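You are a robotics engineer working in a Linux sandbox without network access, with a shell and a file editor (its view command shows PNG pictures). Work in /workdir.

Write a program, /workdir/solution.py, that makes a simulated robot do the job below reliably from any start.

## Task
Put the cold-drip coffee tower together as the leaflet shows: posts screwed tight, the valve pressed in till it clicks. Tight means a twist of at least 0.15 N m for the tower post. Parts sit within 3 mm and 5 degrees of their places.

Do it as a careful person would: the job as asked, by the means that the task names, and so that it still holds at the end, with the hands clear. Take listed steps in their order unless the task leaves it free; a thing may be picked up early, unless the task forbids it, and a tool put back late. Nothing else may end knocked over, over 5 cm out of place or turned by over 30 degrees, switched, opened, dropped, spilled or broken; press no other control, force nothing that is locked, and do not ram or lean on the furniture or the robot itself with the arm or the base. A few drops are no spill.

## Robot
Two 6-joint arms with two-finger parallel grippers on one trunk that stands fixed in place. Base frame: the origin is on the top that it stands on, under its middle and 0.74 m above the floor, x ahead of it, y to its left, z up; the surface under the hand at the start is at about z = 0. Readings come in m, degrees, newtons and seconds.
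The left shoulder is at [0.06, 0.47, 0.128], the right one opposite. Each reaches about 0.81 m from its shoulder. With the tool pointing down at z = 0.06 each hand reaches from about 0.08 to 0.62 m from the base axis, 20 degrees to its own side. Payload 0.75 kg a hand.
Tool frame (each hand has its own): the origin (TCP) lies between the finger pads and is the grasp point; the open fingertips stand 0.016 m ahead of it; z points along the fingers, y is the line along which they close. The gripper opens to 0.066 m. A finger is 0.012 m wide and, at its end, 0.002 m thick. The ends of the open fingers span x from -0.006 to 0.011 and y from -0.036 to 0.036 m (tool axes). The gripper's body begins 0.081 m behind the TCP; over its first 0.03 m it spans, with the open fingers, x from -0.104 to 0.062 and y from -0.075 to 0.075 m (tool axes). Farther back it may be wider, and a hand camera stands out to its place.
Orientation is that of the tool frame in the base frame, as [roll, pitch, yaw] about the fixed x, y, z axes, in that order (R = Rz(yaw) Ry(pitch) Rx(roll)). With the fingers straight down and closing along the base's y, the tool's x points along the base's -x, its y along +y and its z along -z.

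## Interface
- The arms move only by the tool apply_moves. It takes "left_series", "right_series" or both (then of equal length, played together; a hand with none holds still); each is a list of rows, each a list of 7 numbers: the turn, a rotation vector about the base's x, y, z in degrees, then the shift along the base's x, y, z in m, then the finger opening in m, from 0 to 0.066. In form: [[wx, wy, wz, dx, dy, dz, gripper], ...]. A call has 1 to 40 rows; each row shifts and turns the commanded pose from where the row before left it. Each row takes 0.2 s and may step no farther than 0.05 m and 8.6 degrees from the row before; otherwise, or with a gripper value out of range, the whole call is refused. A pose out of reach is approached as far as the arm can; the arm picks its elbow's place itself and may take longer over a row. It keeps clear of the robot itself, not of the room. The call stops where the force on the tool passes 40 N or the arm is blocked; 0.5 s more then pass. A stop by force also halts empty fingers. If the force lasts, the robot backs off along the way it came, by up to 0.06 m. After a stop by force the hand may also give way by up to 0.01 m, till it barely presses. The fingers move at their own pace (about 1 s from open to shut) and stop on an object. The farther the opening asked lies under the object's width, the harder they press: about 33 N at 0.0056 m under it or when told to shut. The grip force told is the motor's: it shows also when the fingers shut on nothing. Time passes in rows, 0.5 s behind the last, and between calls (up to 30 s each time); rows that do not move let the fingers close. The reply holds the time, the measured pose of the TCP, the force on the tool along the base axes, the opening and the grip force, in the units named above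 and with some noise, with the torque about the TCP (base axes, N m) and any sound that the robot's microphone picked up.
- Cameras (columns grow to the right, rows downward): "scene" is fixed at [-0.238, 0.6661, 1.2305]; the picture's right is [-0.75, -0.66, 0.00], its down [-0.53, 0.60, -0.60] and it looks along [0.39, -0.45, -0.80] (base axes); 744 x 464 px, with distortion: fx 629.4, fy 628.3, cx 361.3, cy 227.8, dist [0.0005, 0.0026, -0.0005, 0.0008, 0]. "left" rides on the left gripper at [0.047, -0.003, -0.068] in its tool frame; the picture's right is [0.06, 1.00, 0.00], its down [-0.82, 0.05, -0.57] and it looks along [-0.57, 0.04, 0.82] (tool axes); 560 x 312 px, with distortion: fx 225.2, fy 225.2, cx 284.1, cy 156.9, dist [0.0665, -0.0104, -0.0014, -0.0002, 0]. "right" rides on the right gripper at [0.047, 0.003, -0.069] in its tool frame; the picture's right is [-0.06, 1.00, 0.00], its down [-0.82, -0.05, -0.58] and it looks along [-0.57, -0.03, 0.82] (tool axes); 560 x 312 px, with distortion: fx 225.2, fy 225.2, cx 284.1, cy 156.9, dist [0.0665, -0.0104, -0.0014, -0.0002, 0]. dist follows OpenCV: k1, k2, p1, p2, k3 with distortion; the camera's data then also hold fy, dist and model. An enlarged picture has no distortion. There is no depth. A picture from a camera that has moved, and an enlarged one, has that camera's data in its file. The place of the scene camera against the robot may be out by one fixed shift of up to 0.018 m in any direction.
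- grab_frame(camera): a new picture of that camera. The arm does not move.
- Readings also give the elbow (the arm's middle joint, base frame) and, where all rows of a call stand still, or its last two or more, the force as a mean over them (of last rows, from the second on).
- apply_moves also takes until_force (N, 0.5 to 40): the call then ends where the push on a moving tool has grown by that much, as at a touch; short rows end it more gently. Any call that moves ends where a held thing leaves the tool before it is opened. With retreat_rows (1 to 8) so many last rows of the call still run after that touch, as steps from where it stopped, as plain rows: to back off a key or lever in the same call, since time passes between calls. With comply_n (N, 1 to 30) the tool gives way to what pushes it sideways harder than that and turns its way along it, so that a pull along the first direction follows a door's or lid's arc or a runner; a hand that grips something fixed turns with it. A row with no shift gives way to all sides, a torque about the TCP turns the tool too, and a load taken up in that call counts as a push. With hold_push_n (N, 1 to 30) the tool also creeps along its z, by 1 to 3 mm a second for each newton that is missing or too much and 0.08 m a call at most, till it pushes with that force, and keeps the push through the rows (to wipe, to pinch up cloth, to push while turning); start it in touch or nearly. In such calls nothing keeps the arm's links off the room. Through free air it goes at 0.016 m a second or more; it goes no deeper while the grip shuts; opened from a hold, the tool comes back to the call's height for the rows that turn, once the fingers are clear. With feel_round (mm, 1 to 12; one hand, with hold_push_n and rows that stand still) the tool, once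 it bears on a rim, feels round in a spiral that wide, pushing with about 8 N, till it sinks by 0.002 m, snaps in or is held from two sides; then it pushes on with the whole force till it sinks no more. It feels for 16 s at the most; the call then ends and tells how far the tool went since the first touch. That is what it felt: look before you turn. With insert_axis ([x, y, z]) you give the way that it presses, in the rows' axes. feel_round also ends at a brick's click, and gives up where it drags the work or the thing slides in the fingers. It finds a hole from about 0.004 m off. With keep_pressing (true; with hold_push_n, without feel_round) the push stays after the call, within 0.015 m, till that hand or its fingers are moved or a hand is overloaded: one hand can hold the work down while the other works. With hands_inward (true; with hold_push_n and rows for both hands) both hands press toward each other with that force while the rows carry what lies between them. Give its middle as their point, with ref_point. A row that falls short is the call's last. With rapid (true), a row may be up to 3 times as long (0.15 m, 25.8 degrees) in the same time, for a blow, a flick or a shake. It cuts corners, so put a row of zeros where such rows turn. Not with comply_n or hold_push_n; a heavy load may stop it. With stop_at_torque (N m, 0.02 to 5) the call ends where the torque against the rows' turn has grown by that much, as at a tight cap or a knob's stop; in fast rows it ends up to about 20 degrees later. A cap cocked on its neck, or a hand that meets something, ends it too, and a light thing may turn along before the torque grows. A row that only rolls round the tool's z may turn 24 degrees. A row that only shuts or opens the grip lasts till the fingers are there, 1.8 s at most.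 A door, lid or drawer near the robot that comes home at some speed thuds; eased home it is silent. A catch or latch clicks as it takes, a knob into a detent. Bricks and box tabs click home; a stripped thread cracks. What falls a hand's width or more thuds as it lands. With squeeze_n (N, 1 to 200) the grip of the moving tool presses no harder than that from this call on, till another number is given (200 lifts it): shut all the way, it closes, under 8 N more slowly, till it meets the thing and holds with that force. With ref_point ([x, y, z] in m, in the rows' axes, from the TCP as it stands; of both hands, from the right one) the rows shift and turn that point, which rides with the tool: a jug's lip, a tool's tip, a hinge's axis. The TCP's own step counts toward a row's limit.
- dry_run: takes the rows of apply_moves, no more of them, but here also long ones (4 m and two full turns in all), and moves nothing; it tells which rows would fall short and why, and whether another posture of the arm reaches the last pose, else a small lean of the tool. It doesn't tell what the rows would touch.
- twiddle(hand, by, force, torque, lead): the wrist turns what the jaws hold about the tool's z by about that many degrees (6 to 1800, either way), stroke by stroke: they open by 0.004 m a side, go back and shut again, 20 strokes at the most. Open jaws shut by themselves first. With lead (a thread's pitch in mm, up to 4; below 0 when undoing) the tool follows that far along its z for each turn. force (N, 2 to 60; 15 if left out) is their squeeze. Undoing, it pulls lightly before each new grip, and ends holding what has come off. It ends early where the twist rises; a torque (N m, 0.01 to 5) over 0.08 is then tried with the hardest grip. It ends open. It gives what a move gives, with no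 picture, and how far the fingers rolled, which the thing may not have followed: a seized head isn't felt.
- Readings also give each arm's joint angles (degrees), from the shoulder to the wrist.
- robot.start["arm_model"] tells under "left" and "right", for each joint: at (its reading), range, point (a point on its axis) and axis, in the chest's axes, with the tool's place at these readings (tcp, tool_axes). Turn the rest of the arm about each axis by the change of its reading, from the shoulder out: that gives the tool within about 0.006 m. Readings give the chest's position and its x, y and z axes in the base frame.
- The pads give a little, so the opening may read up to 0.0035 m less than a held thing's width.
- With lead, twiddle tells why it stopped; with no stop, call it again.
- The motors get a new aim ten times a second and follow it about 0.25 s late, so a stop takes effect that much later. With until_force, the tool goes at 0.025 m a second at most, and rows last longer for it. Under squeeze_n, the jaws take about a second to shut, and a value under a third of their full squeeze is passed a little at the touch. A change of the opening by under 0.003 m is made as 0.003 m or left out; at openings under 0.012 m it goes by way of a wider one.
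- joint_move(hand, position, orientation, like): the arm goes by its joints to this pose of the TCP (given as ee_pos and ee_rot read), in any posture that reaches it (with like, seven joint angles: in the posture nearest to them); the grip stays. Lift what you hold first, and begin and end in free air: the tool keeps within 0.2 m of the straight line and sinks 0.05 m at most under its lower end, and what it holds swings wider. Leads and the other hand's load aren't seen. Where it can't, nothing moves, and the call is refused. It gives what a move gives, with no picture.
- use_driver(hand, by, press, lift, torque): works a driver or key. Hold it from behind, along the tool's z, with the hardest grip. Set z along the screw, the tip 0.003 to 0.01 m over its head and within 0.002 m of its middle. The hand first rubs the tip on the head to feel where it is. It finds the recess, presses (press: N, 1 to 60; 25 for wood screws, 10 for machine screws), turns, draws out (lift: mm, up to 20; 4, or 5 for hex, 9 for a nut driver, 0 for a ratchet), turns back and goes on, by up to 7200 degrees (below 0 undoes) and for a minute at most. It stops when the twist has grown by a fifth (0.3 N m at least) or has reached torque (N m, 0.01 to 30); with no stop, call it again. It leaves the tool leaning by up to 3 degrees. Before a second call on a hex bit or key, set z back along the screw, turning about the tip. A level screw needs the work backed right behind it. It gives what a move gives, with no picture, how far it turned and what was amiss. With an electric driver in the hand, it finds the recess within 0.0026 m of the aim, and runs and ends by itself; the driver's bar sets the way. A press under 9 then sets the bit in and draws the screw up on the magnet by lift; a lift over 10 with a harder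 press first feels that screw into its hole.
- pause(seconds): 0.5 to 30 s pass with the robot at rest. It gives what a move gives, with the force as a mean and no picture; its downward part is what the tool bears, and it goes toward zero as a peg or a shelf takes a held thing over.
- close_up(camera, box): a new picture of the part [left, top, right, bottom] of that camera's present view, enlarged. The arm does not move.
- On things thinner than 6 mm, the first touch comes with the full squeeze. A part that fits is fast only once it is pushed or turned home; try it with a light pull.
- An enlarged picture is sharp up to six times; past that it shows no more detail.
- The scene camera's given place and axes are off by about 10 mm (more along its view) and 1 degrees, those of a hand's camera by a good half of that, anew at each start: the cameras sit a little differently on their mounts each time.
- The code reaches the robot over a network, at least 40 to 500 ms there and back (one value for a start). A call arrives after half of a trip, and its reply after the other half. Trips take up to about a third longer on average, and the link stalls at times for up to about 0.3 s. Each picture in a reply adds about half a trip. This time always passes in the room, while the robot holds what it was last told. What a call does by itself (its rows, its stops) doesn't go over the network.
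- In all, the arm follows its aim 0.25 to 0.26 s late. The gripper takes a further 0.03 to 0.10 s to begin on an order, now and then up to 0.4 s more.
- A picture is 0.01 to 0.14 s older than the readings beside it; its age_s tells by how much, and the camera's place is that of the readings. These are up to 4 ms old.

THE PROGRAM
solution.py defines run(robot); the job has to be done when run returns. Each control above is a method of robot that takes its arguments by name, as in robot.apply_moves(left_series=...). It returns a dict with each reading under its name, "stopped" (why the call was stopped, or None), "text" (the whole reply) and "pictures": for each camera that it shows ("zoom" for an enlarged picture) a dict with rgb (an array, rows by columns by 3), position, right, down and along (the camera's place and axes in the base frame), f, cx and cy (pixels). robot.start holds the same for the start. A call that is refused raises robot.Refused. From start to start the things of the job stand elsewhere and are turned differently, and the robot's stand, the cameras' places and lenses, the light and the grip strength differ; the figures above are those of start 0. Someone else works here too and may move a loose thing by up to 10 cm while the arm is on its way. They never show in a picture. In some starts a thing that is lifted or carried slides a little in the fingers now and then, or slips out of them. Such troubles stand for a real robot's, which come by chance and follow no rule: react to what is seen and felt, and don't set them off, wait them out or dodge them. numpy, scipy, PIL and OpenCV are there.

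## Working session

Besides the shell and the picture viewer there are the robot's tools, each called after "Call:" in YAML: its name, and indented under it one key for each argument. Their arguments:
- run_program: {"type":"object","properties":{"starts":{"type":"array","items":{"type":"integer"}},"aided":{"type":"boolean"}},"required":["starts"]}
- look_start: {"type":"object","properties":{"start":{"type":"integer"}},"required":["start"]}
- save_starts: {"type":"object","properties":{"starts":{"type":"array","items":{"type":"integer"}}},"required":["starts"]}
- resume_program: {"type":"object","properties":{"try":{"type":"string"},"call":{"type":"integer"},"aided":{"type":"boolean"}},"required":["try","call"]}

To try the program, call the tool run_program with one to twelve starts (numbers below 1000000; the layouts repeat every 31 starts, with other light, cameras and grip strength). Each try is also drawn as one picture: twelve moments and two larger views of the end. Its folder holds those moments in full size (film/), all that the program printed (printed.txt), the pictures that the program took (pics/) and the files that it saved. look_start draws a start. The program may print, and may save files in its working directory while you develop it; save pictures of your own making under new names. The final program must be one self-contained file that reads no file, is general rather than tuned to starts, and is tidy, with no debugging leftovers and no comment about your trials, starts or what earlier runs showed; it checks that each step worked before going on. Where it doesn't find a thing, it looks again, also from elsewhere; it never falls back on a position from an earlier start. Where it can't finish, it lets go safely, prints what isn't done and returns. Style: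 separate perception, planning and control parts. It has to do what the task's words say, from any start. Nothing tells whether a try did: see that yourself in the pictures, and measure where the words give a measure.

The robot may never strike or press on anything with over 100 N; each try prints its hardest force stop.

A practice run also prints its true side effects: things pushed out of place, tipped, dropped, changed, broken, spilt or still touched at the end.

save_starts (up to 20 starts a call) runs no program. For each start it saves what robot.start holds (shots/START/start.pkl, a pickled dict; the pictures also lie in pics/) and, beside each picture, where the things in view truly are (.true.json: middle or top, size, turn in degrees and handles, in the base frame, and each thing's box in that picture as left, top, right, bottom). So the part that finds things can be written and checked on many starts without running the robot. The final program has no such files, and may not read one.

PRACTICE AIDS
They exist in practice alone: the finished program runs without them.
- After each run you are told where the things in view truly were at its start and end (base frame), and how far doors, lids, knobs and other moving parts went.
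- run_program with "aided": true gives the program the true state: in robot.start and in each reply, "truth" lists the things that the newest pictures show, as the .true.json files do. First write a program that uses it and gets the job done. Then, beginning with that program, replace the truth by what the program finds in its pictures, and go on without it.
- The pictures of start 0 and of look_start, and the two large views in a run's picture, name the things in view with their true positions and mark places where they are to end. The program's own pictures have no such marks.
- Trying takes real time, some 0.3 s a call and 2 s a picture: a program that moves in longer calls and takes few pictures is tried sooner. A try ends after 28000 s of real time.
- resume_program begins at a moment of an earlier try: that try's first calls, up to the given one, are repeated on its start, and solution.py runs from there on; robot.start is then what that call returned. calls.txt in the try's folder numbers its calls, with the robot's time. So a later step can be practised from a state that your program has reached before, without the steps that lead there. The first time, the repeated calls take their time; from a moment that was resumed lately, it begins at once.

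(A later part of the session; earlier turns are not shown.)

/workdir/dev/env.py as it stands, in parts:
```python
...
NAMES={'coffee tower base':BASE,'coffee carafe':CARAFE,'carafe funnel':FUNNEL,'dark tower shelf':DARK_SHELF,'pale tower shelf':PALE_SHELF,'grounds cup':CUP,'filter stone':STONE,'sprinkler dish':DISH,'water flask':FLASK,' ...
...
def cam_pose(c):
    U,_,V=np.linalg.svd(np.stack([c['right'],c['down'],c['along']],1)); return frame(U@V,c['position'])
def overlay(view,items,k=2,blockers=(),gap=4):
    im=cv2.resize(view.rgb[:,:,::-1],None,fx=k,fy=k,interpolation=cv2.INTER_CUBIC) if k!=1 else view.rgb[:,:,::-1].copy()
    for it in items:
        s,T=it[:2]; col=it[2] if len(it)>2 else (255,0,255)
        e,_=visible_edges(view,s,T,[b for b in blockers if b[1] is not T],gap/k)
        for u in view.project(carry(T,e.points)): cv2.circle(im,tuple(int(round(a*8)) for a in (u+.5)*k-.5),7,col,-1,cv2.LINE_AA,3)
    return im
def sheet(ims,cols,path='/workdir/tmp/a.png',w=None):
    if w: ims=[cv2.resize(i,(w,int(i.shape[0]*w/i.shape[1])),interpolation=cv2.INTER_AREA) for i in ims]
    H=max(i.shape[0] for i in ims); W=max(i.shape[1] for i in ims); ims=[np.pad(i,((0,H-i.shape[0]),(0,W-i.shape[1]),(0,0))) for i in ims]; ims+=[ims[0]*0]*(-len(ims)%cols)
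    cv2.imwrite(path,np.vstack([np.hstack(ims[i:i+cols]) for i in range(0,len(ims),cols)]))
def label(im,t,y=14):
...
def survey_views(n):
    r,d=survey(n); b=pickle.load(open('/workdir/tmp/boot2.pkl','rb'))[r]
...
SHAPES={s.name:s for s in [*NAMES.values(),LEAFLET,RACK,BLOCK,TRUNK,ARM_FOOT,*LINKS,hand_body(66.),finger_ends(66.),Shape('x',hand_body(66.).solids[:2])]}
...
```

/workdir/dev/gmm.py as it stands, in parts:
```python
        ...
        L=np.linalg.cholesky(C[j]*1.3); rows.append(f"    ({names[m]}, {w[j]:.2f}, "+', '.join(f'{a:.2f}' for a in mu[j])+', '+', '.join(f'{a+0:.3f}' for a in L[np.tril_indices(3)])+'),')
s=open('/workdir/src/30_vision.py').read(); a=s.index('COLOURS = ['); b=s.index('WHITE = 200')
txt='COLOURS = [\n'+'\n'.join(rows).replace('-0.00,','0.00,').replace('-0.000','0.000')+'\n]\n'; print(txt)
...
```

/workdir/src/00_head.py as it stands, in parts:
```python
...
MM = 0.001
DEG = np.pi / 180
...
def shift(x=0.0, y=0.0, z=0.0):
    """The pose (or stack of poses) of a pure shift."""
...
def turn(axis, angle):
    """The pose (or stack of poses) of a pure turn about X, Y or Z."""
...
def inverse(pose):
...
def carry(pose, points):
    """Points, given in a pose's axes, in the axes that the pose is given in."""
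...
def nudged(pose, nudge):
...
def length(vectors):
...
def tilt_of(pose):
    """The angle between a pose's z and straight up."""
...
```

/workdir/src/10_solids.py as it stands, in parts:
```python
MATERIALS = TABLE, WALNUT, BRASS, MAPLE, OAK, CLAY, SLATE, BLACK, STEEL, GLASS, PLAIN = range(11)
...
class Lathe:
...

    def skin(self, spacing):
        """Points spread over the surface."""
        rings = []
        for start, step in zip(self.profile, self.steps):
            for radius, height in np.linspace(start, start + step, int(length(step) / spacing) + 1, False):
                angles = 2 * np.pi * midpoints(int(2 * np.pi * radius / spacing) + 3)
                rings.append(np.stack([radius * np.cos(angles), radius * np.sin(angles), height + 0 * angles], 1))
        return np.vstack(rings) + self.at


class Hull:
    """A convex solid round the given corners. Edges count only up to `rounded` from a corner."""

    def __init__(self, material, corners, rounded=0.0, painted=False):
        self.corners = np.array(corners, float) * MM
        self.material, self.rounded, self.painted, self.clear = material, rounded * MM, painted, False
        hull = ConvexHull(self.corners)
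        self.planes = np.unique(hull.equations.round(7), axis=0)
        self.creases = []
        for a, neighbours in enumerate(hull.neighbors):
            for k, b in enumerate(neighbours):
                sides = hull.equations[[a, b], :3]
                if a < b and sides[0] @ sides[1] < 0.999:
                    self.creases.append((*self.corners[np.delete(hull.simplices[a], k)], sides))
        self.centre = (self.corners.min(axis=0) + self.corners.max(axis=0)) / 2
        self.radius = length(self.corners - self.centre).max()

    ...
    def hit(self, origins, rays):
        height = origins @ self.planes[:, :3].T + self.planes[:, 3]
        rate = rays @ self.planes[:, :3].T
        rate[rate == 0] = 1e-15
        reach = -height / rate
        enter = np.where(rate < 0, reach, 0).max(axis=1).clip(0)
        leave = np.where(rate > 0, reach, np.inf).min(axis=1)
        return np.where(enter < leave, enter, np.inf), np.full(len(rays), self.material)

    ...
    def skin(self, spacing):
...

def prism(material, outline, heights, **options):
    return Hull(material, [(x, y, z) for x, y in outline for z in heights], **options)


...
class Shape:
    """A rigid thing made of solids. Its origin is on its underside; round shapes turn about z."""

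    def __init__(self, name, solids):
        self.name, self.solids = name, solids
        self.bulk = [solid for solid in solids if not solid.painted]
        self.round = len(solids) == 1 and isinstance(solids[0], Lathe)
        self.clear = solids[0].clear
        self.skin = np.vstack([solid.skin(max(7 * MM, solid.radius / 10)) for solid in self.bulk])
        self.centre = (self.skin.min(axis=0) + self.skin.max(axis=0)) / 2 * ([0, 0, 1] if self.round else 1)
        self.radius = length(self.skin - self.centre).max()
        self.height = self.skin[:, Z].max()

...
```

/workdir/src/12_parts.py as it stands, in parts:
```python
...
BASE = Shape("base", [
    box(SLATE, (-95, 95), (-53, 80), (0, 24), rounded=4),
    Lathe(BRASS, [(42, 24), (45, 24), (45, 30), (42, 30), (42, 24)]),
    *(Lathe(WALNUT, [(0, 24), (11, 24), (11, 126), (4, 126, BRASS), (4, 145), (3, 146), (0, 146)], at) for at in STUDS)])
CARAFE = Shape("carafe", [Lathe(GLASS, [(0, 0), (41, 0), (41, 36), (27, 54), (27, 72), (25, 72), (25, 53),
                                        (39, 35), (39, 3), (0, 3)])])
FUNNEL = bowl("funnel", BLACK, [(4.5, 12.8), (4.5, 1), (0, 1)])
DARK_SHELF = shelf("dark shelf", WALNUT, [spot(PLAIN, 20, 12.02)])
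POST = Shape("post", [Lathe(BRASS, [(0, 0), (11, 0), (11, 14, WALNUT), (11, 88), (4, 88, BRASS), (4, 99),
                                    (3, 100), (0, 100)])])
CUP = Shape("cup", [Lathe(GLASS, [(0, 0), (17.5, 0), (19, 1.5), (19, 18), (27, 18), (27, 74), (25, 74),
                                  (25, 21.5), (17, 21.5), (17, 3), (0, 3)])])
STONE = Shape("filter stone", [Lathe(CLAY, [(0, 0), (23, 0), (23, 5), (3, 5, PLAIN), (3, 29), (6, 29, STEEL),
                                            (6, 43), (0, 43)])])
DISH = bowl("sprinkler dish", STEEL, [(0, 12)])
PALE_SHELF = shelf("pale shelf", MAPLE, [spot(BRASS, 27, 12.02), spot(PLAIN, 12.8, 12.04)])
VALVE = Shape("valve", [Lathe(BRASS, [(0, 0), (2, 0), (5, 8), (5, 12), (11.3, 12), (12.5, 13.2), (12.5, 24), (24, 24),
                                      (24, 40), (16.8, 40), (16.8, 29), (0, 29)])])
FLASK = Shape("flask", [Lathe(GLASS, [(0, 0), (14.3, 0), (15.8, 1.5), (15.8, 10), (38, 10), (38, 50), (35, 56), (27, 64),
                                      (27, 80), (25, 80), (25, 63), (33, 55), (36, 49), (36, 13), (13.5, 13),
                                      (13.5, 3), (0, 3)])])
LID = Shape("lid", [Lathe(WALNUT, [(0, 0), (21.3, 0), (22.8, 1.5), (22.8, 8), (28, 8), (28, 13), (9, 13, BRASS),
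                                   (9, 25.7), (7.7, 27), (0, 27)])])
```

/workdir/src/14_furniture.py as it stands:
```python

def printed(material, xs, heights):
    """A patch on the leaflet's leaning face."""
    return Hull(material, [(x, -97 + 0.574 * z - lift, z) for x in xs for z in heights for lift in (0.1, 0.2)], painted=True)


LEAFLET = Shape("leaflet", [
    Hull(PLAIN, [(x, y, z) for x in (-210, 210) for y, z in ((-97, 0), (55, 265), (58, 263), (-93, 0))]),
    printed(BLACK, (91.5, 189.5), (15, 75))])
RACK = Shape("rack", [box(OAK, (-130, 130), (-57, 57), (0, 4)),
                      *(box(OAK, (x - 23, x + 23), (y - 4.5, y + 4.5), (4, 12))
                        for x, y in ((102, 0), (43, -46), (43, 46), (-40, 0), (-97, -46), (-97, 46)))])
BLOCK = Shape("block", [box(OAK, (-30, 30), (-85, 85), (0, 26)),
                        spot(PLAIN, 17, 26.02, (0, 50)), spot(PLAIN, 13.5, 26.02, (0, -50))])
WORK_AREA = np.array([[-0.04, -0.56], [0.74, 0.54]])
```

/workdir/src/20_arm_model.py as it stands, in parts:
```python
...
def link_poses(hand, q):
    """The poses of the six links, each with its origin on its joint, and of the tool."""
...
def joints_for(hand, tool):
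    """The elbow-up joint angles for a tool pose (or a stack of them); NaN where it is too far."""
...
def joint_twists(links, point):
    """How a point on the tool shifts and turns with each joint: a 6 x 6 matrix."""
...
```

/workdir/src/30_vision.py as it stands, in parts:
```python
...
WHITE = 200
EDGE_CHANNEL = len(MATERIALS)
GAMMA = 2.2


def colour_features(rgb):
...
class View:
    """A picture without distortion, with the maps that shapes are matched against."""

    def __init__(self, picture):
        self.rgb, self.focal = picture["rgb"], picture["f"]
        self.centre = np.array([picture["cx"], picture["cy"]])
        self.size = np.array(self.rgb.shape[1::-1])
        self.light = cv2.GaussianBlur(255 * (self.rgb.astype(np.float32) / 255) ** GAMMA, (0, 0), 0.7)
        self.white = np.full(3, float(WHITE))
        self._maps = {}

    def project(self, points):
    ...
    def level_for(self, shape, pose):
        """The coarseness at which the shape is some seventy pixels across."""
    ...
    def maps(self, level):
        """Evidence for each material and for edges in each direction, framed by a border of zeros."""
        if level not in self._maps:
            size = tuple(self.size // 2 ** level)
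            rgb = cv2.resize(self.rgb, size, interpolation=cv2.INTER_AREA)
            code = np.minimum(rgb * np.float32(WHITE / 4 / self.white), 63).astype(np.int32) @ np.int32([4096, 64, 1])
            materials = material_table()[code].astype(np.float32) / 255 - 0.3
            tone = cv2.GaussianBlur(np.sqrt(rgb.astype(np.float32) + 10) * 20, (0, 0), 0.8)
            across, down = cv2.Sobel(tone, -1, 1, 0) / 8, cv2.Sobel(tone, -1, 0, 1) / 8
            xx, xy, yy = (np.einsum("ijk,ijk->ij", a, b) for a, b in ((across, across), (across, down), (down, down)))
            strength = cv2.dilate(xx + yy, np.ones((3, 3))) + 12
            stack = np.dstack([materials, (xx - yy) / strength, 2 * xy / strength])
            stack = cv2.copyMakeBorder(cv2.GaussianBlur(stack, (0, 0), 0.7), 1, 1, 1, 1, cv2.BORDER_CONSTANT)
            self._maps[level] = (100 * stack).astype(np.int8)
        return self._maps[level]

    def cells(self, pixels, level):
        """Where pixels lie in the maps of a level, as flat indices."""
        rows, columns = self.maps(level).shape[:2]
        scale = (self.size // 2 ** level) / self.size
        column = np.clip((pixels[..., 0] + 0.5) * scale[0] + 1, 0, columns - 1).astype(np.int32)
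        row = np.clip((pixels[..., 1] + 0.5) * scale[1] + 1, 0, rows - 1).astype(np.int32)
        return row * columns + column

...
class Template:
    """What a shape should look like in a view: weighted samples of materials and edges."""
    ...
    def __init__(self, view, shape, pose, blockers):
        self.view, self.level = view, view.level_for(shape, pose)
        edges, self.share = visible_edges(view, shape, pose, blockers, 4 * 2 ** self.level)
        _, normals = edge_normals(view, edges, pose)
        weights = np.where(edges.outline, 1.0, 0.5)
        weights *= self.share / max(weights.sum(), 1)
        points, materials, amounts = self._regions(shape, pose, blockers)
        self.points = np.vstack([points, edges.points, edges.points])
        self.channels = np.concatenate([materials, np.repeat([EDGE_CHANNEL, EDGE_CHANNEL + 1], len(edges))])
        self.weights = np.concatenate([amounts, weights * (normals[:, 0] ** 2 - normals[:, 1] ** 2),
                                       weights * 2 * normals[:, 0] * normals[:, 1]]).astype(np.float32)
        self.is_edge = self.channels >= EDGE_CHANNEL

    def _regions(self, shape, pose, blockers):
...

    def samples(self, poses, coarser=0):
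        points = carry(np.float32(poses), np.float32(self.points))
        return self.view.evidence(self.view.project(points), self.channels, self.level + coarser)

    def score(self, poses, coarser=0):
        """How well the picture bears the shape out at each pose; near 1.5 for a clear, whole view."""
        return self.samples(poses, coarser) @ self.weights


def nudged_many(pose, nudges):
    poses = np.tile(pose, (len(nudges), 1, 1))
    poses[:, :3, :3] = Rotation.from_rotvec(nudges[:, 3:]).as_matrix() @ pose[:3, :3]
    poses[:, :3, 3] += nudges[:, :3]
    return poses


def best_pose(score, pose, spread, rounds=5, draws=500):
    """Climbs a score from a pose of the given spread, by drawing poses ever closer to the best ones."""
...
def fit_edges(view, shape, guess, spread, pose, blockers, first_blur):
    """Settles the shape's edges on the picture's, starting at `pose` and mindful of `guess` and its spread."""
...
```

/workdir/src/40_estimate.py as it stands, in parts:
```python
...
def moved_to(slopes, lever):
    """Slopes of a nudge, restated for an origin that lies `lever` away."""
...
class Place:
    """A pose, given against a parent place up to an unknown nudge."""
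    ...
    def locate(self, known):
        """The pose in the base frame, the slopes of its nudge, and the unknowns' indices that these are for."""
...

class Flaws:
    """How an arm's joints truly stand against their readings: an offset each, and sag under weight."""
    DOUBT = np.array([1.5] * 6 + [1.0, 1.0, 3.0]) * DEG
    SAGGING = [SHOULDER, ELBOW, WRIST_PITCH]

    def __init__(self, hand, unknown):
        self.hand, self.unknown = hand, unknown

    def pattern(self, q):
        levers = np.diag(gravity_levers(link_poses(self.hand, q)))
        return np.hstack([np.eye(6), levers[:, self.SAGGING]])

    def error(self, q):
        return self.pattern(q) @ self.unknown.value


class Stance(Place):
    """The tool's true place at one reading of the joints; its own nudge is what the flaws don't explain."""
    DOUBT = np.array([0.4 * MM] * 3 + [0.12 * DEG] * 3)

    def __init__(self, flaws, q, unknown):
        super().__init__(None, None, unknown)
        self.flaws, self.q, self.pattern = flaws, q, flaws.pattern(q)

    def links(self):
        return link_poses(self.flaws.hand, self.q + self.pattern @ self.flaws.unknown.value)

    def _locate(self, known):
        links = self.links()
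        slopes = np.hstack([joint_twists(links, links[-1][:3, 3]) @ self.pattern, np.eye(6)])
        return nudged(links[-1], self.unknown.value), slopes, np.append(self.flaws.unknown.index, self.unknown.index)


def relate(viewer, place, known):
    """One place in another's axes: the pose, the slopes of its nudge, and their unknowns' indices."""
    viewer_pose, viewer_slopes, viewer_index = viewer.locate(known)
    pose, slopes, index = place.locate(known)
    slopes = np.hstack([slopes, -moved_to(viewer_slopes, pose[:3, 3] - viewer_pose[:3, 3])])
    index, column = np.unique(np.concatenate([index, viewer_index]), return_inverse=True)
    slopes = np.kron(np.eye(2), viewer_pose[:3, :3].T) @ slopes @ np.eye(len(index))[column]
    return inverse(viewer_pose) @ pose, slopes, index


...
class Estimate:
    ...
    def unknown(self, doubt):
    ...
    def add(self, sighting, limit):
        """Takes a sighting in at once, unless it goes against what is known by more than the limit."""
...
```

```bash
cd /workdir && python3 - <<'E'
s=open('src/40_estimate.py').read()
a=s.index('class Flaws'); b=s.index('def relate')
s=s[:a]+'''class Flaws:
    """How an arm truly stands against its readings: its foot is a little off, and so is each joint."""
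    FOOT = [2.5 * MM, 2 * MM, 0.8 * MM, 0.1 * DEG, 0.2 * DEG, 0.3 * DEG]
    JOINTS = np.array([0.8, 0.7, 0.7, 2.5, 1.8, 2.5]) * DEG

    def __init__(self, hand, estimate):
        self.hand = hand
        self.foot = Place(None, np.eye(4), estimate.unknown(self.FOOT))
        self.offsets = estimate.unknown(self.JOINTS)

    def links(self, q):
        """The true poses of the links and the tool at these readings."""
        return list(self.foot.local @ np.array(link_poses(self.hand, q + self.offsets.value)))

    def readings(self, tool):
        """The readings at which the tool truly has this pose."""
        return joints_for(self.hand, inverse(self.foot.local) @ tool) - self.offsets.value


class Stance(Place):
    """The tool's true place at one reading of the joints; its own nudge is what the flaws don't explain."""
    DOUBT = [0.25 * MM] * 3 + [0.08 * DEG] * 3

    def __init__(self, flaws, q, estimate):
        super().__init__(flaws.foot, None, estimate.unknown(self.DOUBT))
        self.flaws, self.q = flaws, q

    def _locate(self, known):
        foot, slopes, index = self.parent.locate(known)
        links = self.flaws.links(self.q)
        tcp = links[-1][:3, 3]
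        slopes = np.hstack([moved_to(slopes, tcp - foot[:3, 3]), joint_twists(links, tcp), np.eye(6)])
        index = np.concatenate([index, self.flaws.offsets.index, self.unknown.index])
        return nudged(links[-1], self.unknown.value), slopes, index


'''+s[b:]
open('src/40_estimate.py','w').write(s)

s=open('src/10_solids.py').read()
s=s.replace('''        self.creases = []
        for a,''','''        self.triangles = self.corners[hull.simplices]
        self.creases = []
        for a,''')
a=s.index('''    def skin(self, spacing):
        return np.vstack([np.linspace(start, end'''); b=s.index('def prism')
s=s[:a]+'''    def skin(self, spacing):
        points = [self.corners]
        for a, b, c in self.triangles:
            count = int(max(length(b - a), length(c - b), length(a - c)) / spacing) + 1
            i, j = np.triu_indices(count + 1)
            points.append(a + np.outer(j / count, b - a) + np.outer(i / count, c - b))
        points = np.vstack(points)
        _, spaced = np.unique(np.round(points / spacing), axis=0, return_index=True)
        return points[np.union1d(np.arange(len(self.corners)), spaced)]


'''+s[b:]
s=s.replace("self.material, self.rounded, self.painted, self.clear = material, rounded * MM, painted, False","self.materials, self.rounded, self.painted, self.clear = [material], rounded * MM, painted, False")
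s=s.replace("np.full(len(rays), self.material)","np.full(len(rays), self.materials[0])")
s=s.replace('''    def __init__(self, name, solids):
        self.name, self.solids = name, solids
''','''    def __init__(self, name, solids, colour=None):
        self.name, self.solids = name, solids
        self.colour = solids[0].materials[0] if colour is None else colour
''')
open('src/10_solids.py','w').write(s)
s=open('src/12_parts.py').read()
s=s.replace("(3, 100), (0, 100)])])","(3, 100), (0, 100)])], WALNUT)")
open('src/12_parts.py','w').write(s)
s=open('src/14_furniture.py').read()
s=s.replace("(91.5, 189.5), (15, 75))])","(91.5, 189.5), (15, 75))], BLACK)")
open('src/14_furniture.py','w').write(s)
s=open('src/30_vision.py').read()
s=s.replace('''    def __init__(self, picture):
        self.rgb, self.focal = picture["rgb"], picture["f"]
''','''    def __init__(self, picture):
        self.picture, self.rgb, self.focal = picture, picture["rgb"], picture["f"]
''')
s=s.replace('''    def cells(self''','''    def claim(self, shape, pose):
        """Takes the evidence that a known shape accounts for out of the maps."""
        for solid in shape.solids:
            points = carry(pose, solid.skin(solid.radius / 4))
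            pixels = self.project(points[points[:, Z] > 0.005]).clip(-10000, 10000)
            if len(pixels) > 2:
                channels = [*set(solid.materials) - {PLAIN}, EDGE_CHANNEL, EDGE_CHANNEL + 1]
                outline = cv2.convexHull(np.float32(pixels))[:, 0]
                for level in range(LEVELS):
                    maps = self.maps(level)
                    mask = np.zeros(maps.shape[:2], np.uint8)
                    cv2.fillConvexPoly(mask, np.int32((outline + 0.5) / 2 ** level + 1), 1)
                    covered = maps[mask > 0]
                    covered[:, slice(None) if solid.clear is False else channels] = 0
                    maps[mask > 0] = covered

    def cells(self''')
s=s.replace("GAMMA = 2.2\n","GAMMA = 2.2\nLEVELS = 5\n")
open('src/30_vision.py','w').write(s)
E
cat > src/35_search.py <<'E'


@dataclass
class Find:
    """A place (base frame) at which a picture seems to show a shape."""
    shape: Shape
    pose: np.ndarray
    score: float


def on_table(shape, attitude):
    """The pose with this attitude at which the shape just touches the table, its centre over the origin."""
    x, y, _ = attitude[:3, :3] @ shape.centre
    return shift(-x, -y, -carry(attitude, shape.skin)[:, Z].min()) @ attitude


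@functools.cache
def resting_tilts(shape):
    """The tilts at which a shape can rest on the table, upright first."""
    if not shape.round:
        return [0.0, np.pi] if shape in (DARK_SHELF, PALE_SHELF) else [0.0]
    profile = shape.solids[0].profile
    section = np.vstack([profile, profile * [-1, 1]])
    middle = np.array([0, np.average(shape.skin[:, Z])])
    hull = ConvexHull(section)
    tilts = {0.0}
    for (start, end), (outward, upward, _) in zip(section[hull.simplices], hull.equations):
        if outward > -1e-6 and (middle - start) @ (end - start) > 0 and (middle - end) @ (start - end) > 0:
            tilts.add(round(abs(np.arctan2(outward, -upward)), 3))
    return sorted(tilts)


def attitudes(shape, tilts):
    """Poses on the table at these tilts, turned every way that looks different."""
    yaws = np.arange(0, 360, 20 if shape.round else 12) * DEG
    return [on_table(shape, turn(Z, yaw) @ turn(Y, tilt))
            for tilt in tilts for yaw in (yaws[:1] if shape.round and np.sin(tilt) < 0.01 else yaws)]


def in_work_area(points):
    return np.all((points[..., :2] > WORK_AREA[0]) & (points[..., :2] < WORK_AREA[1]), axis=-1)


def patches(view, camera, shape, height, count):
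    """The middles of the patches of a shape's main colour, as points at that height over the table."""
    solid = next(solid for solid in shape.solids if shape.colour in solid.materials)
    level = 2 if view.size[0] > 800 else 1
    evidence = np.maximum(view.maps(level)[1:-1, 1:-1, shape.colour], 0).astype(np.float32) / 70
    size = view.focal * solid.radius / length(camera[:3, 3] * [0, 0, 1.3]) / 2 ** level
    smooth = cv2.GaussianBlur(evidence, (0, 0), max(0.3 * size, 1), borderType=cv2.BORDER_CONSTANT)
    rows, columns = np.nonzero((smooth == ndimage.maximum_filter(smooth, int(0.7 * size) + 3)) & (smooth > 0.12))
    rays = view.rays((np.column_stack([columns, rows]) + 0.5) * 2 ** level - 0.5) @ camera[:3, :3].T
    points = camera[:3, 3] + rays * (height - camera[Z, 3]) / np.minimum(rays[:, Z:], -1e-3)
    order = np.argsort(-smooth[rows, columns])
    return solid, points[order][in_work_area(points[order])][:count]


def search(view, camera, shape, tilts, count):
    """The likeliest places of a shape that rests at one of the tilts; `camera` is the view's pose."""
    to_camera = inverse(camera)
    ways = attitudes(shape, tilts)
    solid, points = patches(view, camera, shape, min(shape.centre[Z], 0.04), count)
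    reach = max(0.5 * solid.radius, 0.02)
    steps = np.linspace(-reach, reach, 11)
    grid = shift(*np.array(np.meshgrid(steps, steps)).reshape(2, -1))
    finds = []
    for point in points:
        rough = []
        for way in ways:
            pose = shift(*(point - carry(way, solid.centre[None])[0])[:2]) @ way
            template = Template(view, shape, to_camera @ pose, [])
            scores = template.score(to_camera @ grid @ pose, coarser=1)
            rough.append(Find(shape, grid[scores.argmax()] @ pose, scores.max()))
        rough.sort(key=lambda find: -find.score)
        finds += [polished(view, camera, find) for find in rough[:3] if find.score > max(0.15, 0.7 * rough[0].score)]
    return finds


def polished(view, camera, find):
    """A rough find, moved to where it fits best."""
    shape, pose = find.shape, inverse(camera) @ find.pose
    lean = 7 * DEG if shape in (DARK_SHELF, PALE_SHELF) or tilt_of(find.pose) > 0.1 else 1 * DEG
    step = max(0.08 * min(shape.radius, 0.1), 3 * MM)
    axes = np.kron(np.eye(2), camera[:3, :3].T)
    spread = axes @ np.diag([step, step, 3 * MM + 0.6 * lean * shape.radius, lean, lean, 6 * DEG]) ** 2 @ axes.T
    for width in (1, 0.3):
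        pose = best_pose(Template(view, shape, pose, []).score, pose, spread * width ** 2, draws=300)
    match = fit_edges(view, shape, pose, spread, pose, [], 2 ** view.level_for(shape, pose))
    pose = match.pose if match else pose
    return Find(shape, camera @ pose, float(Template(view, shape, pose, []).score(pose[None])[0]))
E
cat > dev/tsearch.py <<'E'
exec(open('/workdir/dev/env.py').read())
print({s.name:np.round(np.array(resting_tilts(s))/DEG) .tolist() for s in NAMES.values()})
ims=[]
for n in map(int,sys.argv[1:]):
    vs,d,b=survey_views(n); v=vs[0]; C=cam_pose(v.picture); t0=time.time()
    for a,P in b['views'][0][2]:
        if SHAPES[a] not in NAMES.values(): v.claim(SHAPES[a],inverse(C)@v.cam@P)
    T=[(NAMES[t['name']],np.array(t['centre']),t['tilt']) for t in d['start']['truth'] if t['name'] in NAMES]
    out=[]; items=[]
    for s in [BASE,LEAFLET,BLOCK,PALE_SHELF,DARK_SHELF,RACK,CARAFE,FLASK,CUP,POST,LID,VALVE,STONE,DISH,FUNNEL]:
        t1=time.time(); F=search(v,C,s,[0.]+([25*DEG] if s is FLASK else [resting_tilts(s)[1]] if s is VALVE else []),3 if s.radius>.08 else 8); F.sort(key=lambda f:-f.score); txt=[]; kept=[]
        for f in F:
            c=carry(v.cam@inverse(C)@f.pose,s.centre[None])[0]
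            if any(length(c-k)<.02 for k in kept) and (s.round or len(kept)>1): continue
            kept.append(c); ok=any(a is s and length(c-p)<.03 for a,p,_ in T); txt.append(f"{f.score:.2f}{'*' if ok else ''}")
            if len(kept)<=(3 if s is POST else 1): items.append((s,inverse(C)@f.pose))
        if s.radius>.08 and F: v.claim(s,inverse(C)@F[0].pose)
        out.append(f"{s.name[:6]}({time.time()-t1:.1f}s) "+' '.join(txt[:5 if s is POST else 3]))
    print(n,round(time.time()-t0),' | '.join(out)); ims.append(overlay(v,items,1,gap=5))
sheet(ims,2,w=900)
E
time python3 dev/tsearch.py 0 2 5 6
```

```text
{'base': [0.0], 'carafe': [0.0, 90.0, 111.0, 180.0], 'funnel': [0.0, 90.0, 180.0], 'dark shelf': [0.0, 180.0], 'pale shelf': [0.0, 180.0], 'cup': [0.0, 90.0, 180.0], 'filter stone': [0.0, 114.0, 180.0], 'sprinkler dish': [0.0, 90.0, 180.0], 'flask': [0.0, 23.0, 90.0, 180.0], 'lid': [0.0, 90.0, 145.0, 180.0], 'post': [0.0, 90.0, 180.0], 'valve': [0.0, 47.0, 90.0, 180.0]}
0 13 base(0.6s) 1.10* | leafle(0.9s) 0.55 0.46 0.41 | block(0.8s) 1.16 1.09 0.45 | pale s(0.6s) 0.59 0.59* | dark s(1.5s) 0.95* 0.95* 0.37 | rack(0.8s) 0.52 0.51 | carafe(0.4s) 1.06* 0.86 0.53 | flask(2.3s) 1.03 0.96* 0.72 | cup(0.4s) 1.05* 0.59 0.56 | post(0.5s) 1.16* 1.13* 1.10* 0.28 0.23 | lid(0.4s) 1.25* 0.24 0.15 | valve(1.7s) 1.38* 0.41 0.23 | filter(0.1s) 1.19* | sprink(0.5s) 1.10* 0.47 0.37 | funnel(0.5s) 1.16* 0.33 0.28
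2 10 base(1.3s) 1.12* 1.12* | leafle(1.0s) 0.57 0.44 0.44 | block(0.8s) 1.06 1.04 0.77 | pale s(0.5s) 1.20* 1.20* 0.91 | dark s(0.7s) 0.99* 0.98* 0.27 | rack(0.7s) 0.60 0.57 | carafe(0.3s) 1.02* 0.67 0.47 | flask(1.7s) 1.01 0.97* 0.63 | cup(0.3s) 0.91* 0.63 0.58 | post(0.1s) 1.20* 0.18 | lid(0.2s) 1.21* 0.20 0.10 | valve(0.9s) 0.43 0.27* 0.15 | filter(0.1s) 1.16* | sprink(0.5s) 1.10* 0.28 0.27 | funnel(0.4s) 0.29 0.27 0.26
5 11 base(1.3s) 1.00* 0.99* 0.61 | leafle(0.9s) 0.91 0.71 0.45 | block(0.7s) 1.02 1.01 0.27 | pale s(1.1s) 1.11* 1.11* 0.71 | dark s(1.0s) 0.36 0.28 0.27 | rack(0.8s) 0.28 0.22 0.18 | carafe(0.3s) 1.09 0.70 | flask(1.9s) 0.98 0.94 0.94 | cup(0.4s) 0.88 0.66 0.54 | post(0.2s) 1.26 1.21 | lid(0.2s) 0.29 0.17 | valve(0.4s) 0.73 | filter(0.1s) 1.18 | sprink(0.6s) 1.08 0.25 0.24 | funnel(0.6s) 1.20 0.34 0.33
6 11 base(0.7s) 1.09* 1.08* | leafle(0.7s) 0.77 0.62 0.45 | block(0.9s) 0.68 0.68 | pale s(1.1s) 1.10* 1.10* 0.86 | dark s(1.1s) 1.42* 1.42* 0.99 | rack(1.7s) 0.57 0.54 | carafe(0.4s) 1.12* 0.81 0.57 | flask(1.9s) 1.03 0.85* 0.65 | cup(0.4s) 1.15* 0.67 0.60 | post(0.2s) 1.21 1.12* | lid(0.2s) 1.16* 0.29 | valve(0.4s) 1.27* 0.80 | filter(0.1s) 1.23* | sprink(0.6s) 1.01* 0.31 0.22 | funnel(0.1s) 1.23*
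real	0m46.558s
user	0m45.220s
sys	0m1.141s
```

View /workdir/tmp/a.png

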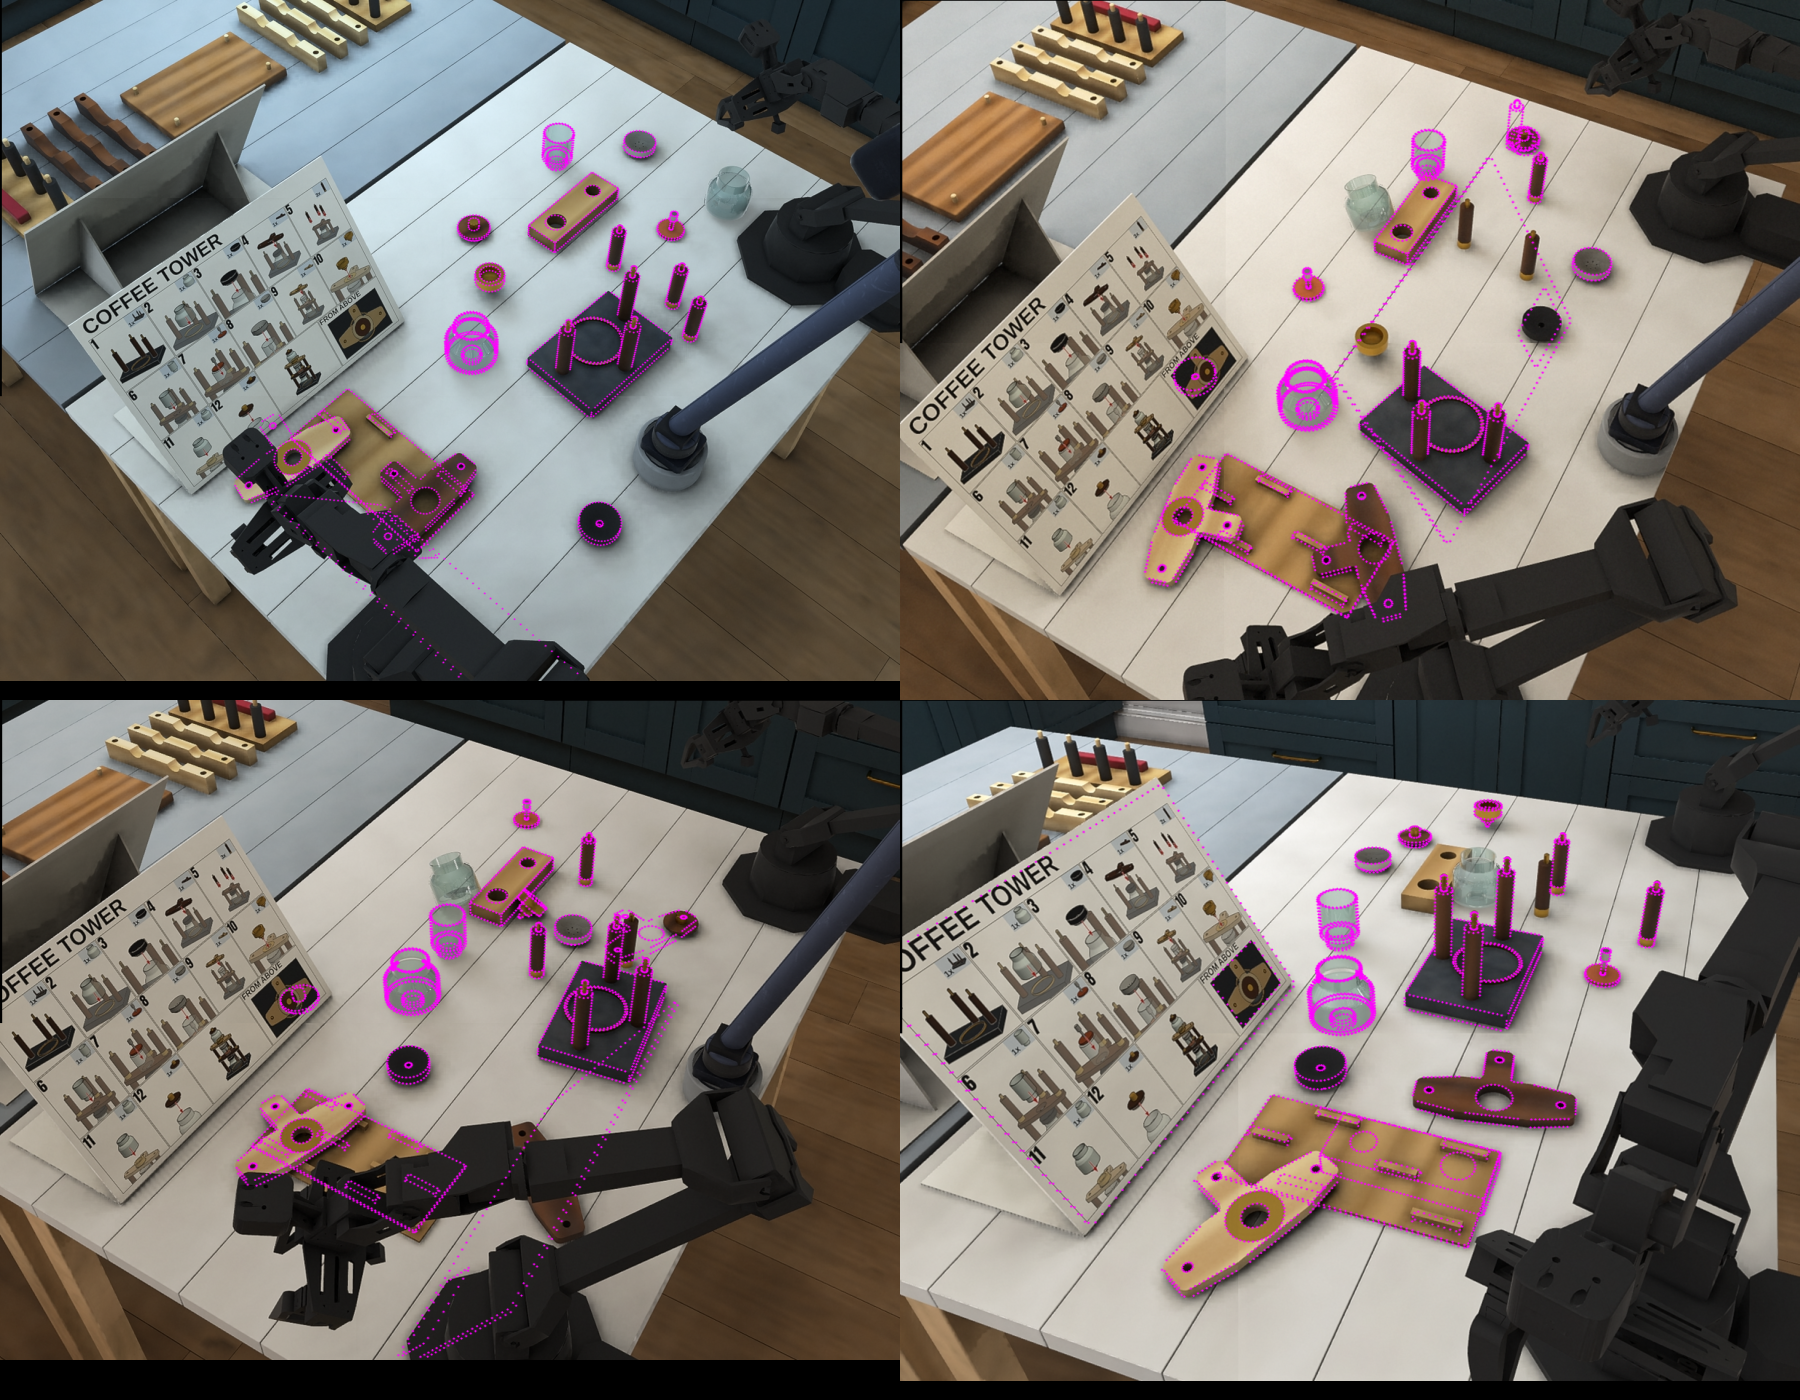

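```bash
cd /workdir && cat > /tmp/t0.py <<'E'
exec(open('/workdir/dev/env.py').read())
ims=[]
for n in (2,16):
    vs,d,b=survey_views(n); v=vs[0]; t=[t for l in [d['start']]+d['log'] for t in l['truth'] or [] if t['name']=='leaflet'][0]
    L=shift(t['centre'][0],t['centre'][1])@turn(Z,t['yaw']*DEG)
    gz,gx=np.meshgrid(np.arange(270,-5,-.5),np.arange(-215,215,.5),indexing='ij'); P=np.stack([gx,-97+.574*gz,gz],-1)*MM
    u=v.project(carry(inverse(v.cam)@L,P.reshape(-1,3))).reshape(*gx.shape,2).astype(np.float32); im=cv2.remap(v.rgb[:,:,::-1].copy(),u[...,0],u[...,1],cv2.INTER_CUBIC)
    for x in range(-200,201,50): cv2.line(im,(2*(x+215),0),(2*(x+215),8),(0,0,255)); cv2.putText(im,str(x),(2*(x+215)-10,20),0,.4,(0,0,255))
    for z in range(0,270,20): cv2.line(im,(0,2*(270-z)),(8,2*(270-z)),(0,0,255)); cv2.putText(im,str(z),(10,2*(270-z)+4),0,.4,(0,0,255))
    ims.append(im)
sheet(ims,2)
E
python3 /tmp/t0.py
```

```text
(no output)
```

View /workdir/tmp/a.png

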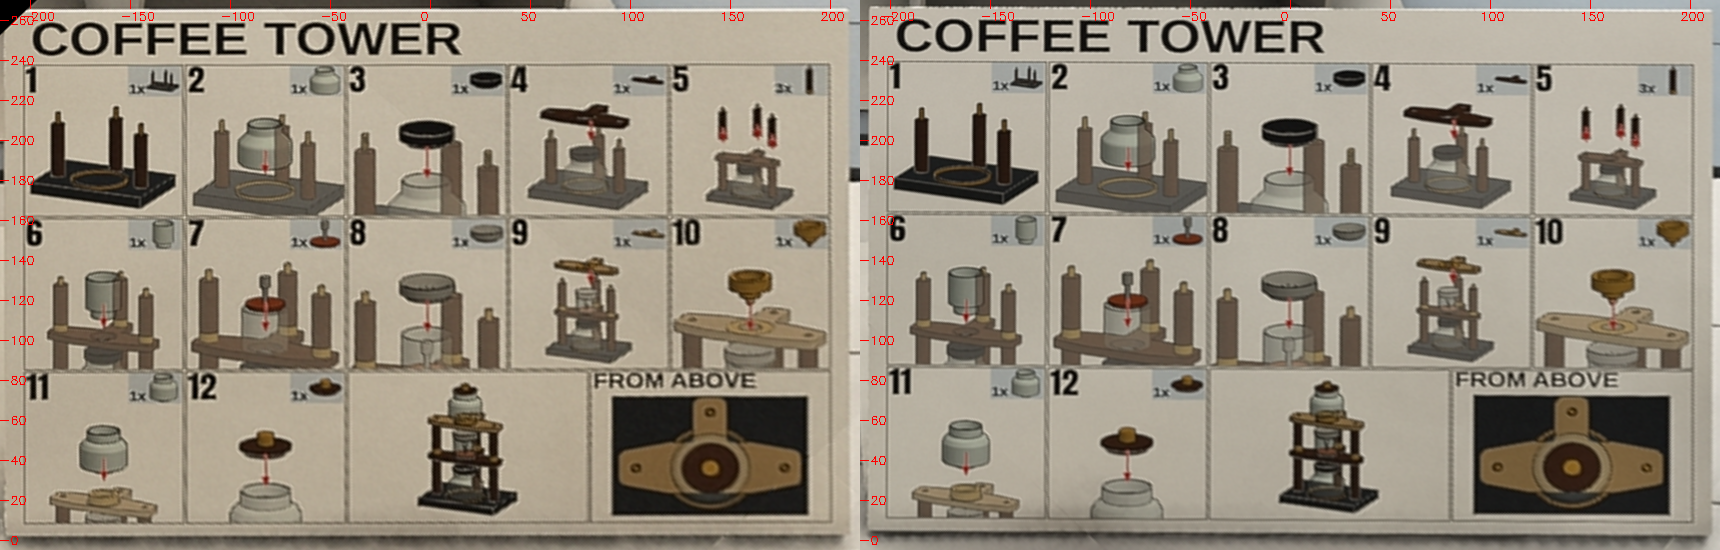

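```bash
cd /workdir && python3 - <<'E'
s=open('src/14_furniture.py').read()
a=s.index('def printed'); b=s.index('RACK =')
s=s[:a]+'''def printed(material, xs, heights, layer):
    """A patch on the leaflet's leaning face."""
    corners = [(x, -97 + 0.574 * z - lift, z) for x in xs for z in heights for lift in (0.1 * layer, 0)]
    return Hull(material, corners, painted=True)


LEAFLET = Shape("leaflet", [
    Hull(PLAIN, [(x, y, z) for x in (-210, 210) for y, z in ((-97, 0), (55, 265), (58, 263), (-93, 0))]),
    printed(BLACK, (92, 190), (14, 73), 1), printed(OAK, (96, 186), (26, 48), 2),
    printed(WALNUT, (129, 153), (26, 48), 3)], BLACK)
'''+s[b:]
open('src/14_furniture.py','w').write(s)

s=open('src/30_vision.py').read()
s=s.replace("EDGE_CHANNEL = len(MATERIALS)\n","EDGE_CHANNEL = len(MATERIALS)\nUNCLAIMED_CHANNEL = EDGE_CHANNEL + 2\n")
s=s.replace("stack = np.dstack([materials, (xx - yy) / strength, 2 * xy / strength])","stack = np.dstack([materials, (xx - yy) / strength, 2 * xy / strength, rgb.any(axis=2)]).astype(np.float32)")
a=s.index('    def claim(self'); b=s.index('    def cells(self')
s=s[:a]+'''    def claim(self, shape, pose):
        """Takes the evidence that a known shape accounts for out of the maps."""
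        channels = [GLASS] if shape.clear else slice(None)
        for solid in shape.bulk:
            points = carry(pose, solid.skin(solid.radius / 4))
            pixels = self.project(points[points[:, Z] > 0.005]).clip(-10000, 10000)
            for level in range(LEVELS if len(pixels) > 2 else 0):
                maps = self.maps(level)
                outline = np.int32((cv2.convexHull(np.float32(pixels)) + 0.5) / 2 ** level + 1)
                covered = cv2.fillConvexPoly(np.zeros(maps.shape[:2], np.uint8), outline, 1) > 0
                cells = maps[covered]
                cells[:, channels] = cells[:, UNCLAIMED_CHANNEL] = 0
                maps[covered] = cells

'''+s[b:]
s=s.replace("        self.is_edge = self.channels >= EDGE_CHANNEL\n","")
a=s.index('    def samples(self'); b=s.index('def nudged_many')
s=s[:a]+'''    def score(self, poses, coarser=0):
        """How well the picture bears the shape out at each pose; over 1 for a clear, whole view."""
        pixels = self.view.project(carry(np.float32(poses), np.float32(self.points)))
        return self.view.evidence(pixels, self.channels, self.level + coarser) @ self.weights

    def open_share(self, pose):
        """The share of the shape that is in the picture and not claimed by others."""
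        inner = (self.weights > 0) & (self.channels < EDGE_CHANNEL)
        pixels = self.view.project(carry(pose, self.points[inner]))
        return self.view.evidence(pixels, UNCLAIMED_CHANNEL, self.level) @ self.weights[inner]


'''+s[b:]
open('src/30_vision.py','w').write(s)

s=open('src/35_search.py').read()
s=s.replace('''    score: float
''','''    score: float
    support: float = 0.0
''')
a=s.index('''    pose = match.pose if match else pose''')
s=s[:a]+'''    return Find(shape, camera @ (match.pose if match else pose), find.score, match.support if match else 0.0)


def merit(view, camera, find):
    """How sure a find is, judged on the part of it that nothing else accounts for."""
    pose = inverse(camera) @ find.pose
    template = Template(view, find.shape, pose, [])
    share = template.open_share(pose)
    score = template.score(pose[None])[0] / max(share, 0.6)
    return 0.6 * score + 0.4 * min(find.support / max(share, 0.6), 1) - 0.05 * (tilt_of(find.pose) > 0.3)


def identify(view, camera, shapes):
    """Finds as many of the listed shapes as the picture shows, the surest and largest first."""
    missing, found = list(shapes), []
    for smallest, enough, toppled in ((0.08, 0.9, False), (0.08, 0.72, True), (0, 0.95, False), (0, 0.74, True)):
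        finds = [find for shape in dict.fromkeys(missing) if shape.radius > smallest
                 for find in search(view, camera, shape, resting_tilts(shape)[:None if toppled else 1],
                                    4 + 2 * missing.count(shape))]
        while finds:
            merits = [merit(view, camera, find) for find in finds]
            best = finds[int(np.argmax(merits))]
            best.score = max(merits)
            if best.score < enough:
                break
            found.append(best)
            missing.remove(best.shape)
            view.claim(best.shape, inverse(camera) @ best.pose)
            finds = [find for find, value in zip(finds, merits)
                     if find.shape in missing and find is not best and value > 0.5 * enough]
    return found
'''
open('src/35_search.py','w').write(s)
E
cat > dev/tsearch.py <<'E'
exec(open('/workdir/dev/env.py').read())
ims=[]; ALL=[BASE,LEAFLET,BLOCK,PALE_SHELF,DARK_SHELF,RACK,CARAFE,FLASK,CUP,POST,POST,POST,LID,VALVE,STONE,DISH,FUNNEL]
I=[int(a) for a in sys.argv[1].split(',')]
for n in map(int,sys.argv[2:]):
  vs,d,b=survey_views(n)
  for i in I:
    v=vs[i]; C=cam_pose(v.picture) if i==0 else v.cam; t0=time.time()
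    for a,P in b['views'][i][2]:
        if SHAPES[a] not in NAMES.values(): v.claim(SHAPES[a],P)
    T=[(NAMES[t['name']],np.array(t['centre']),t['tilt']) for t in d['start']['truth'] if t['name'] in NAMES]
    F=identify(v,C,ALL); out=[]; left=list(ALL)
    for f in F:
        c=carry(f.pose,f.shape.centre[None])[0]; left.remove(f.shape); e=[(length(c-p),t) for a,p,t in T if a is f.shape]
        bad=e and (min(e)[0]>(.06 if i==0 else .025) or abs(min(e)[1]-tilt_of(f.pose)/DEG)>12)
        out.append(f"{f.shape.name[:5]} {f.score:.2f}{'(WRONG %d %d)'%(min(e)[0]*1000,tilt_of(f.pose)/DEG) if bad else ''}")
    print(n,i,f'{time.time()-t0:.0f}s',', '.join(out),'| missing',[s.name for s in left] if i==0 else len(left)); ims.append(overlay(v,[(f.shape,inverse(C)@f.pose) for f in F],1,gap=5))
sheet(ims,3,w=640)
E
time python3 dev/tsearch.py 0 0 2 4 5 6 8 10 11 16
```

```text
0 0 18s block 1.05, dark  1.02, base 1.00, rack 0.72, valve 1.16, post 1.10, filte 1.10, lid 1.09, post 1.07, sprin 1.07, funne 1.05, cup 0.97, caraf 0.96, post 0.94, flask 0.91 | missing ['leaflet', 'pale shelf']
2 0 19s dark  1.08, pale  1.08, block 1.05, base 0.99, rack 0.83, leafl 0.73, valve 1.19, filte 1.13, post 1.10, funne 1.09, post 1.07, lid 1.07, post 1.03, sprin 1.03, caraf 0.95, flask 0.91, cup 0.89 | missing []
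4 0 22s dark  0.98, base 0.96, block 1.06, post 1.13, post 1.11, lid 1.07, filte 1.06, sprin 0.98, valve 0.95, cup 0.97, caraf 0.91(WRONG 169 1), post 0.90, flask 0.82(WRONG 144 1) | missing ['leaflet', 'pale shelf', 'rack', 'funnel']
5 0 18s pale  1.11, block 0.95, base 0.94, post 1.12, post 1.11, filte 1.09, funne 1.05, sprin 1.04, post 1.03, lid 1.01, caraf 0.95, valve 0.93, cup 0.86, flask 0.88 | missing ['leaflet', 'dark shelf', 'rack']
6 0 10s dark  1.23, pale  1.05, rack 0.99, base 0.94, block 0.91, leafl 0.73, valve 1.23, post 1.17(WRONG 167 1), lid 1.11, filte 1.05, funne 1.05, post 1.04, caraf 1.03, sprin 1.01, cup 0.98, post 1.01, flask 0.92 | missing []
8 0 29s dark  1.26, pale  1.16, base 1.08, block 1.04, rack 0.74, valve 1.17, funne 1.09, sprin 1.07, post 1.07, filte 1.07, post 1.06, post 1.06, lid 1.01, flask 0.94, cup 0.91, caraf 0.89(WRONG 18 131) | missing ['leaflet']
10 0 15s dark  1.15, block 1.05, base 1.04, pale  1.02, rack 1.02, valve 1.25, filte 1.17, lid 1.14, funne 1.09, post 1.04, post 1.01, sprin 1.00, post 0.99, caraf 0.97, flask 0.97, cup 0.94 | missing ['leaflet']
11 0 21s dark  1.23, pale  1.11, rack 0.96, base 0.95, filte 1.00, post 0.99, post 1.00, cup 0.93, lid 0.74 | missing ['leaflet', 'block', 'carafe', 'flask', 'post', 'valve', 'sprinkler dish', 'funnel']
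16 0 28s pale  1.14, dark  1.14, base 1.09, block 1.01, valve 1.14, funne 1.10, post 1.10, filte 1.07, post 1.06, lid 1.04, sprin 1.00, post 0.97, flask 0.95, caraf 0.92, cup 0.88 | missing ['leaflet', 'rack']
real	3m2.234s
user	2m59.548s
sys	0m2.586s
```

```bash
cd /workdir && cat > /tmp/t0.py <<'E'
exec(open('/workdir/dev/env.py').read())
def crop(v,s,g,W=270):
    u=v.project(carry(g,s.skin)); c=(u.min(0)+u.max(0))/2; r=np.ptp(u,axis=0).max()*.62; k=W/(2*r); M=np.array([[k,0,-k*(c[0]-r)],[0,k,-k*(c[1]-r)]])
    return View(dict(rgb=cv2.warpAffine(v.rgb,M,(W,W),flags=cv2.INTER_CUBIC),f=v.focal*k,cx=k*v.centre[0]+M[0,2],cy=k*v.centre[1]+M[1,2]))
ims=[]
for n in (4,8,16):
    vs,d,b=survey_views(n); v=vs[0]; C=cam_pose(v.picture)
    for a,P in b['views'][0][2]:
        if SHAPES[a] not in NAMES.values(): v.claim(SHAPES[a],P)
    for s,k in ((CARAFE,2),(FLASK,2),(LEAFLET,2)):
        F=search(v,C,s,[0.],6); F.sort(key=lambda f:-merit(v,C,f))
        for f in F[:k]:
            g=inverse(C)@f.pose; T=Template(v,s,g,[]); e=T.channels>=EDGE_CHANNEL; val=v.evidence(v.project(carry(g,T.points)),T.channels,T.level)*T.weights
            w=crop(v,s,g); ims.append(label(label(overlay(w,[(s,g)],1,gap=7),f'{s.name} {merit(v,C,f):.2f} z{f.pose[2,3]*1000:.0f} t{tilt_of(f.pose)/DEG:.0f}'),f'mat{val[~e].sum():.2f} edge{val[e].sum():.2f} sup{f.support:.2f}',32))
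sheet(ims,6)
E
python3 /tmp/t0.py; sed -n '/^def crop/,/^    return/p' /tmp/t0.py >> dev/env.py
```

```text
(no output)
```

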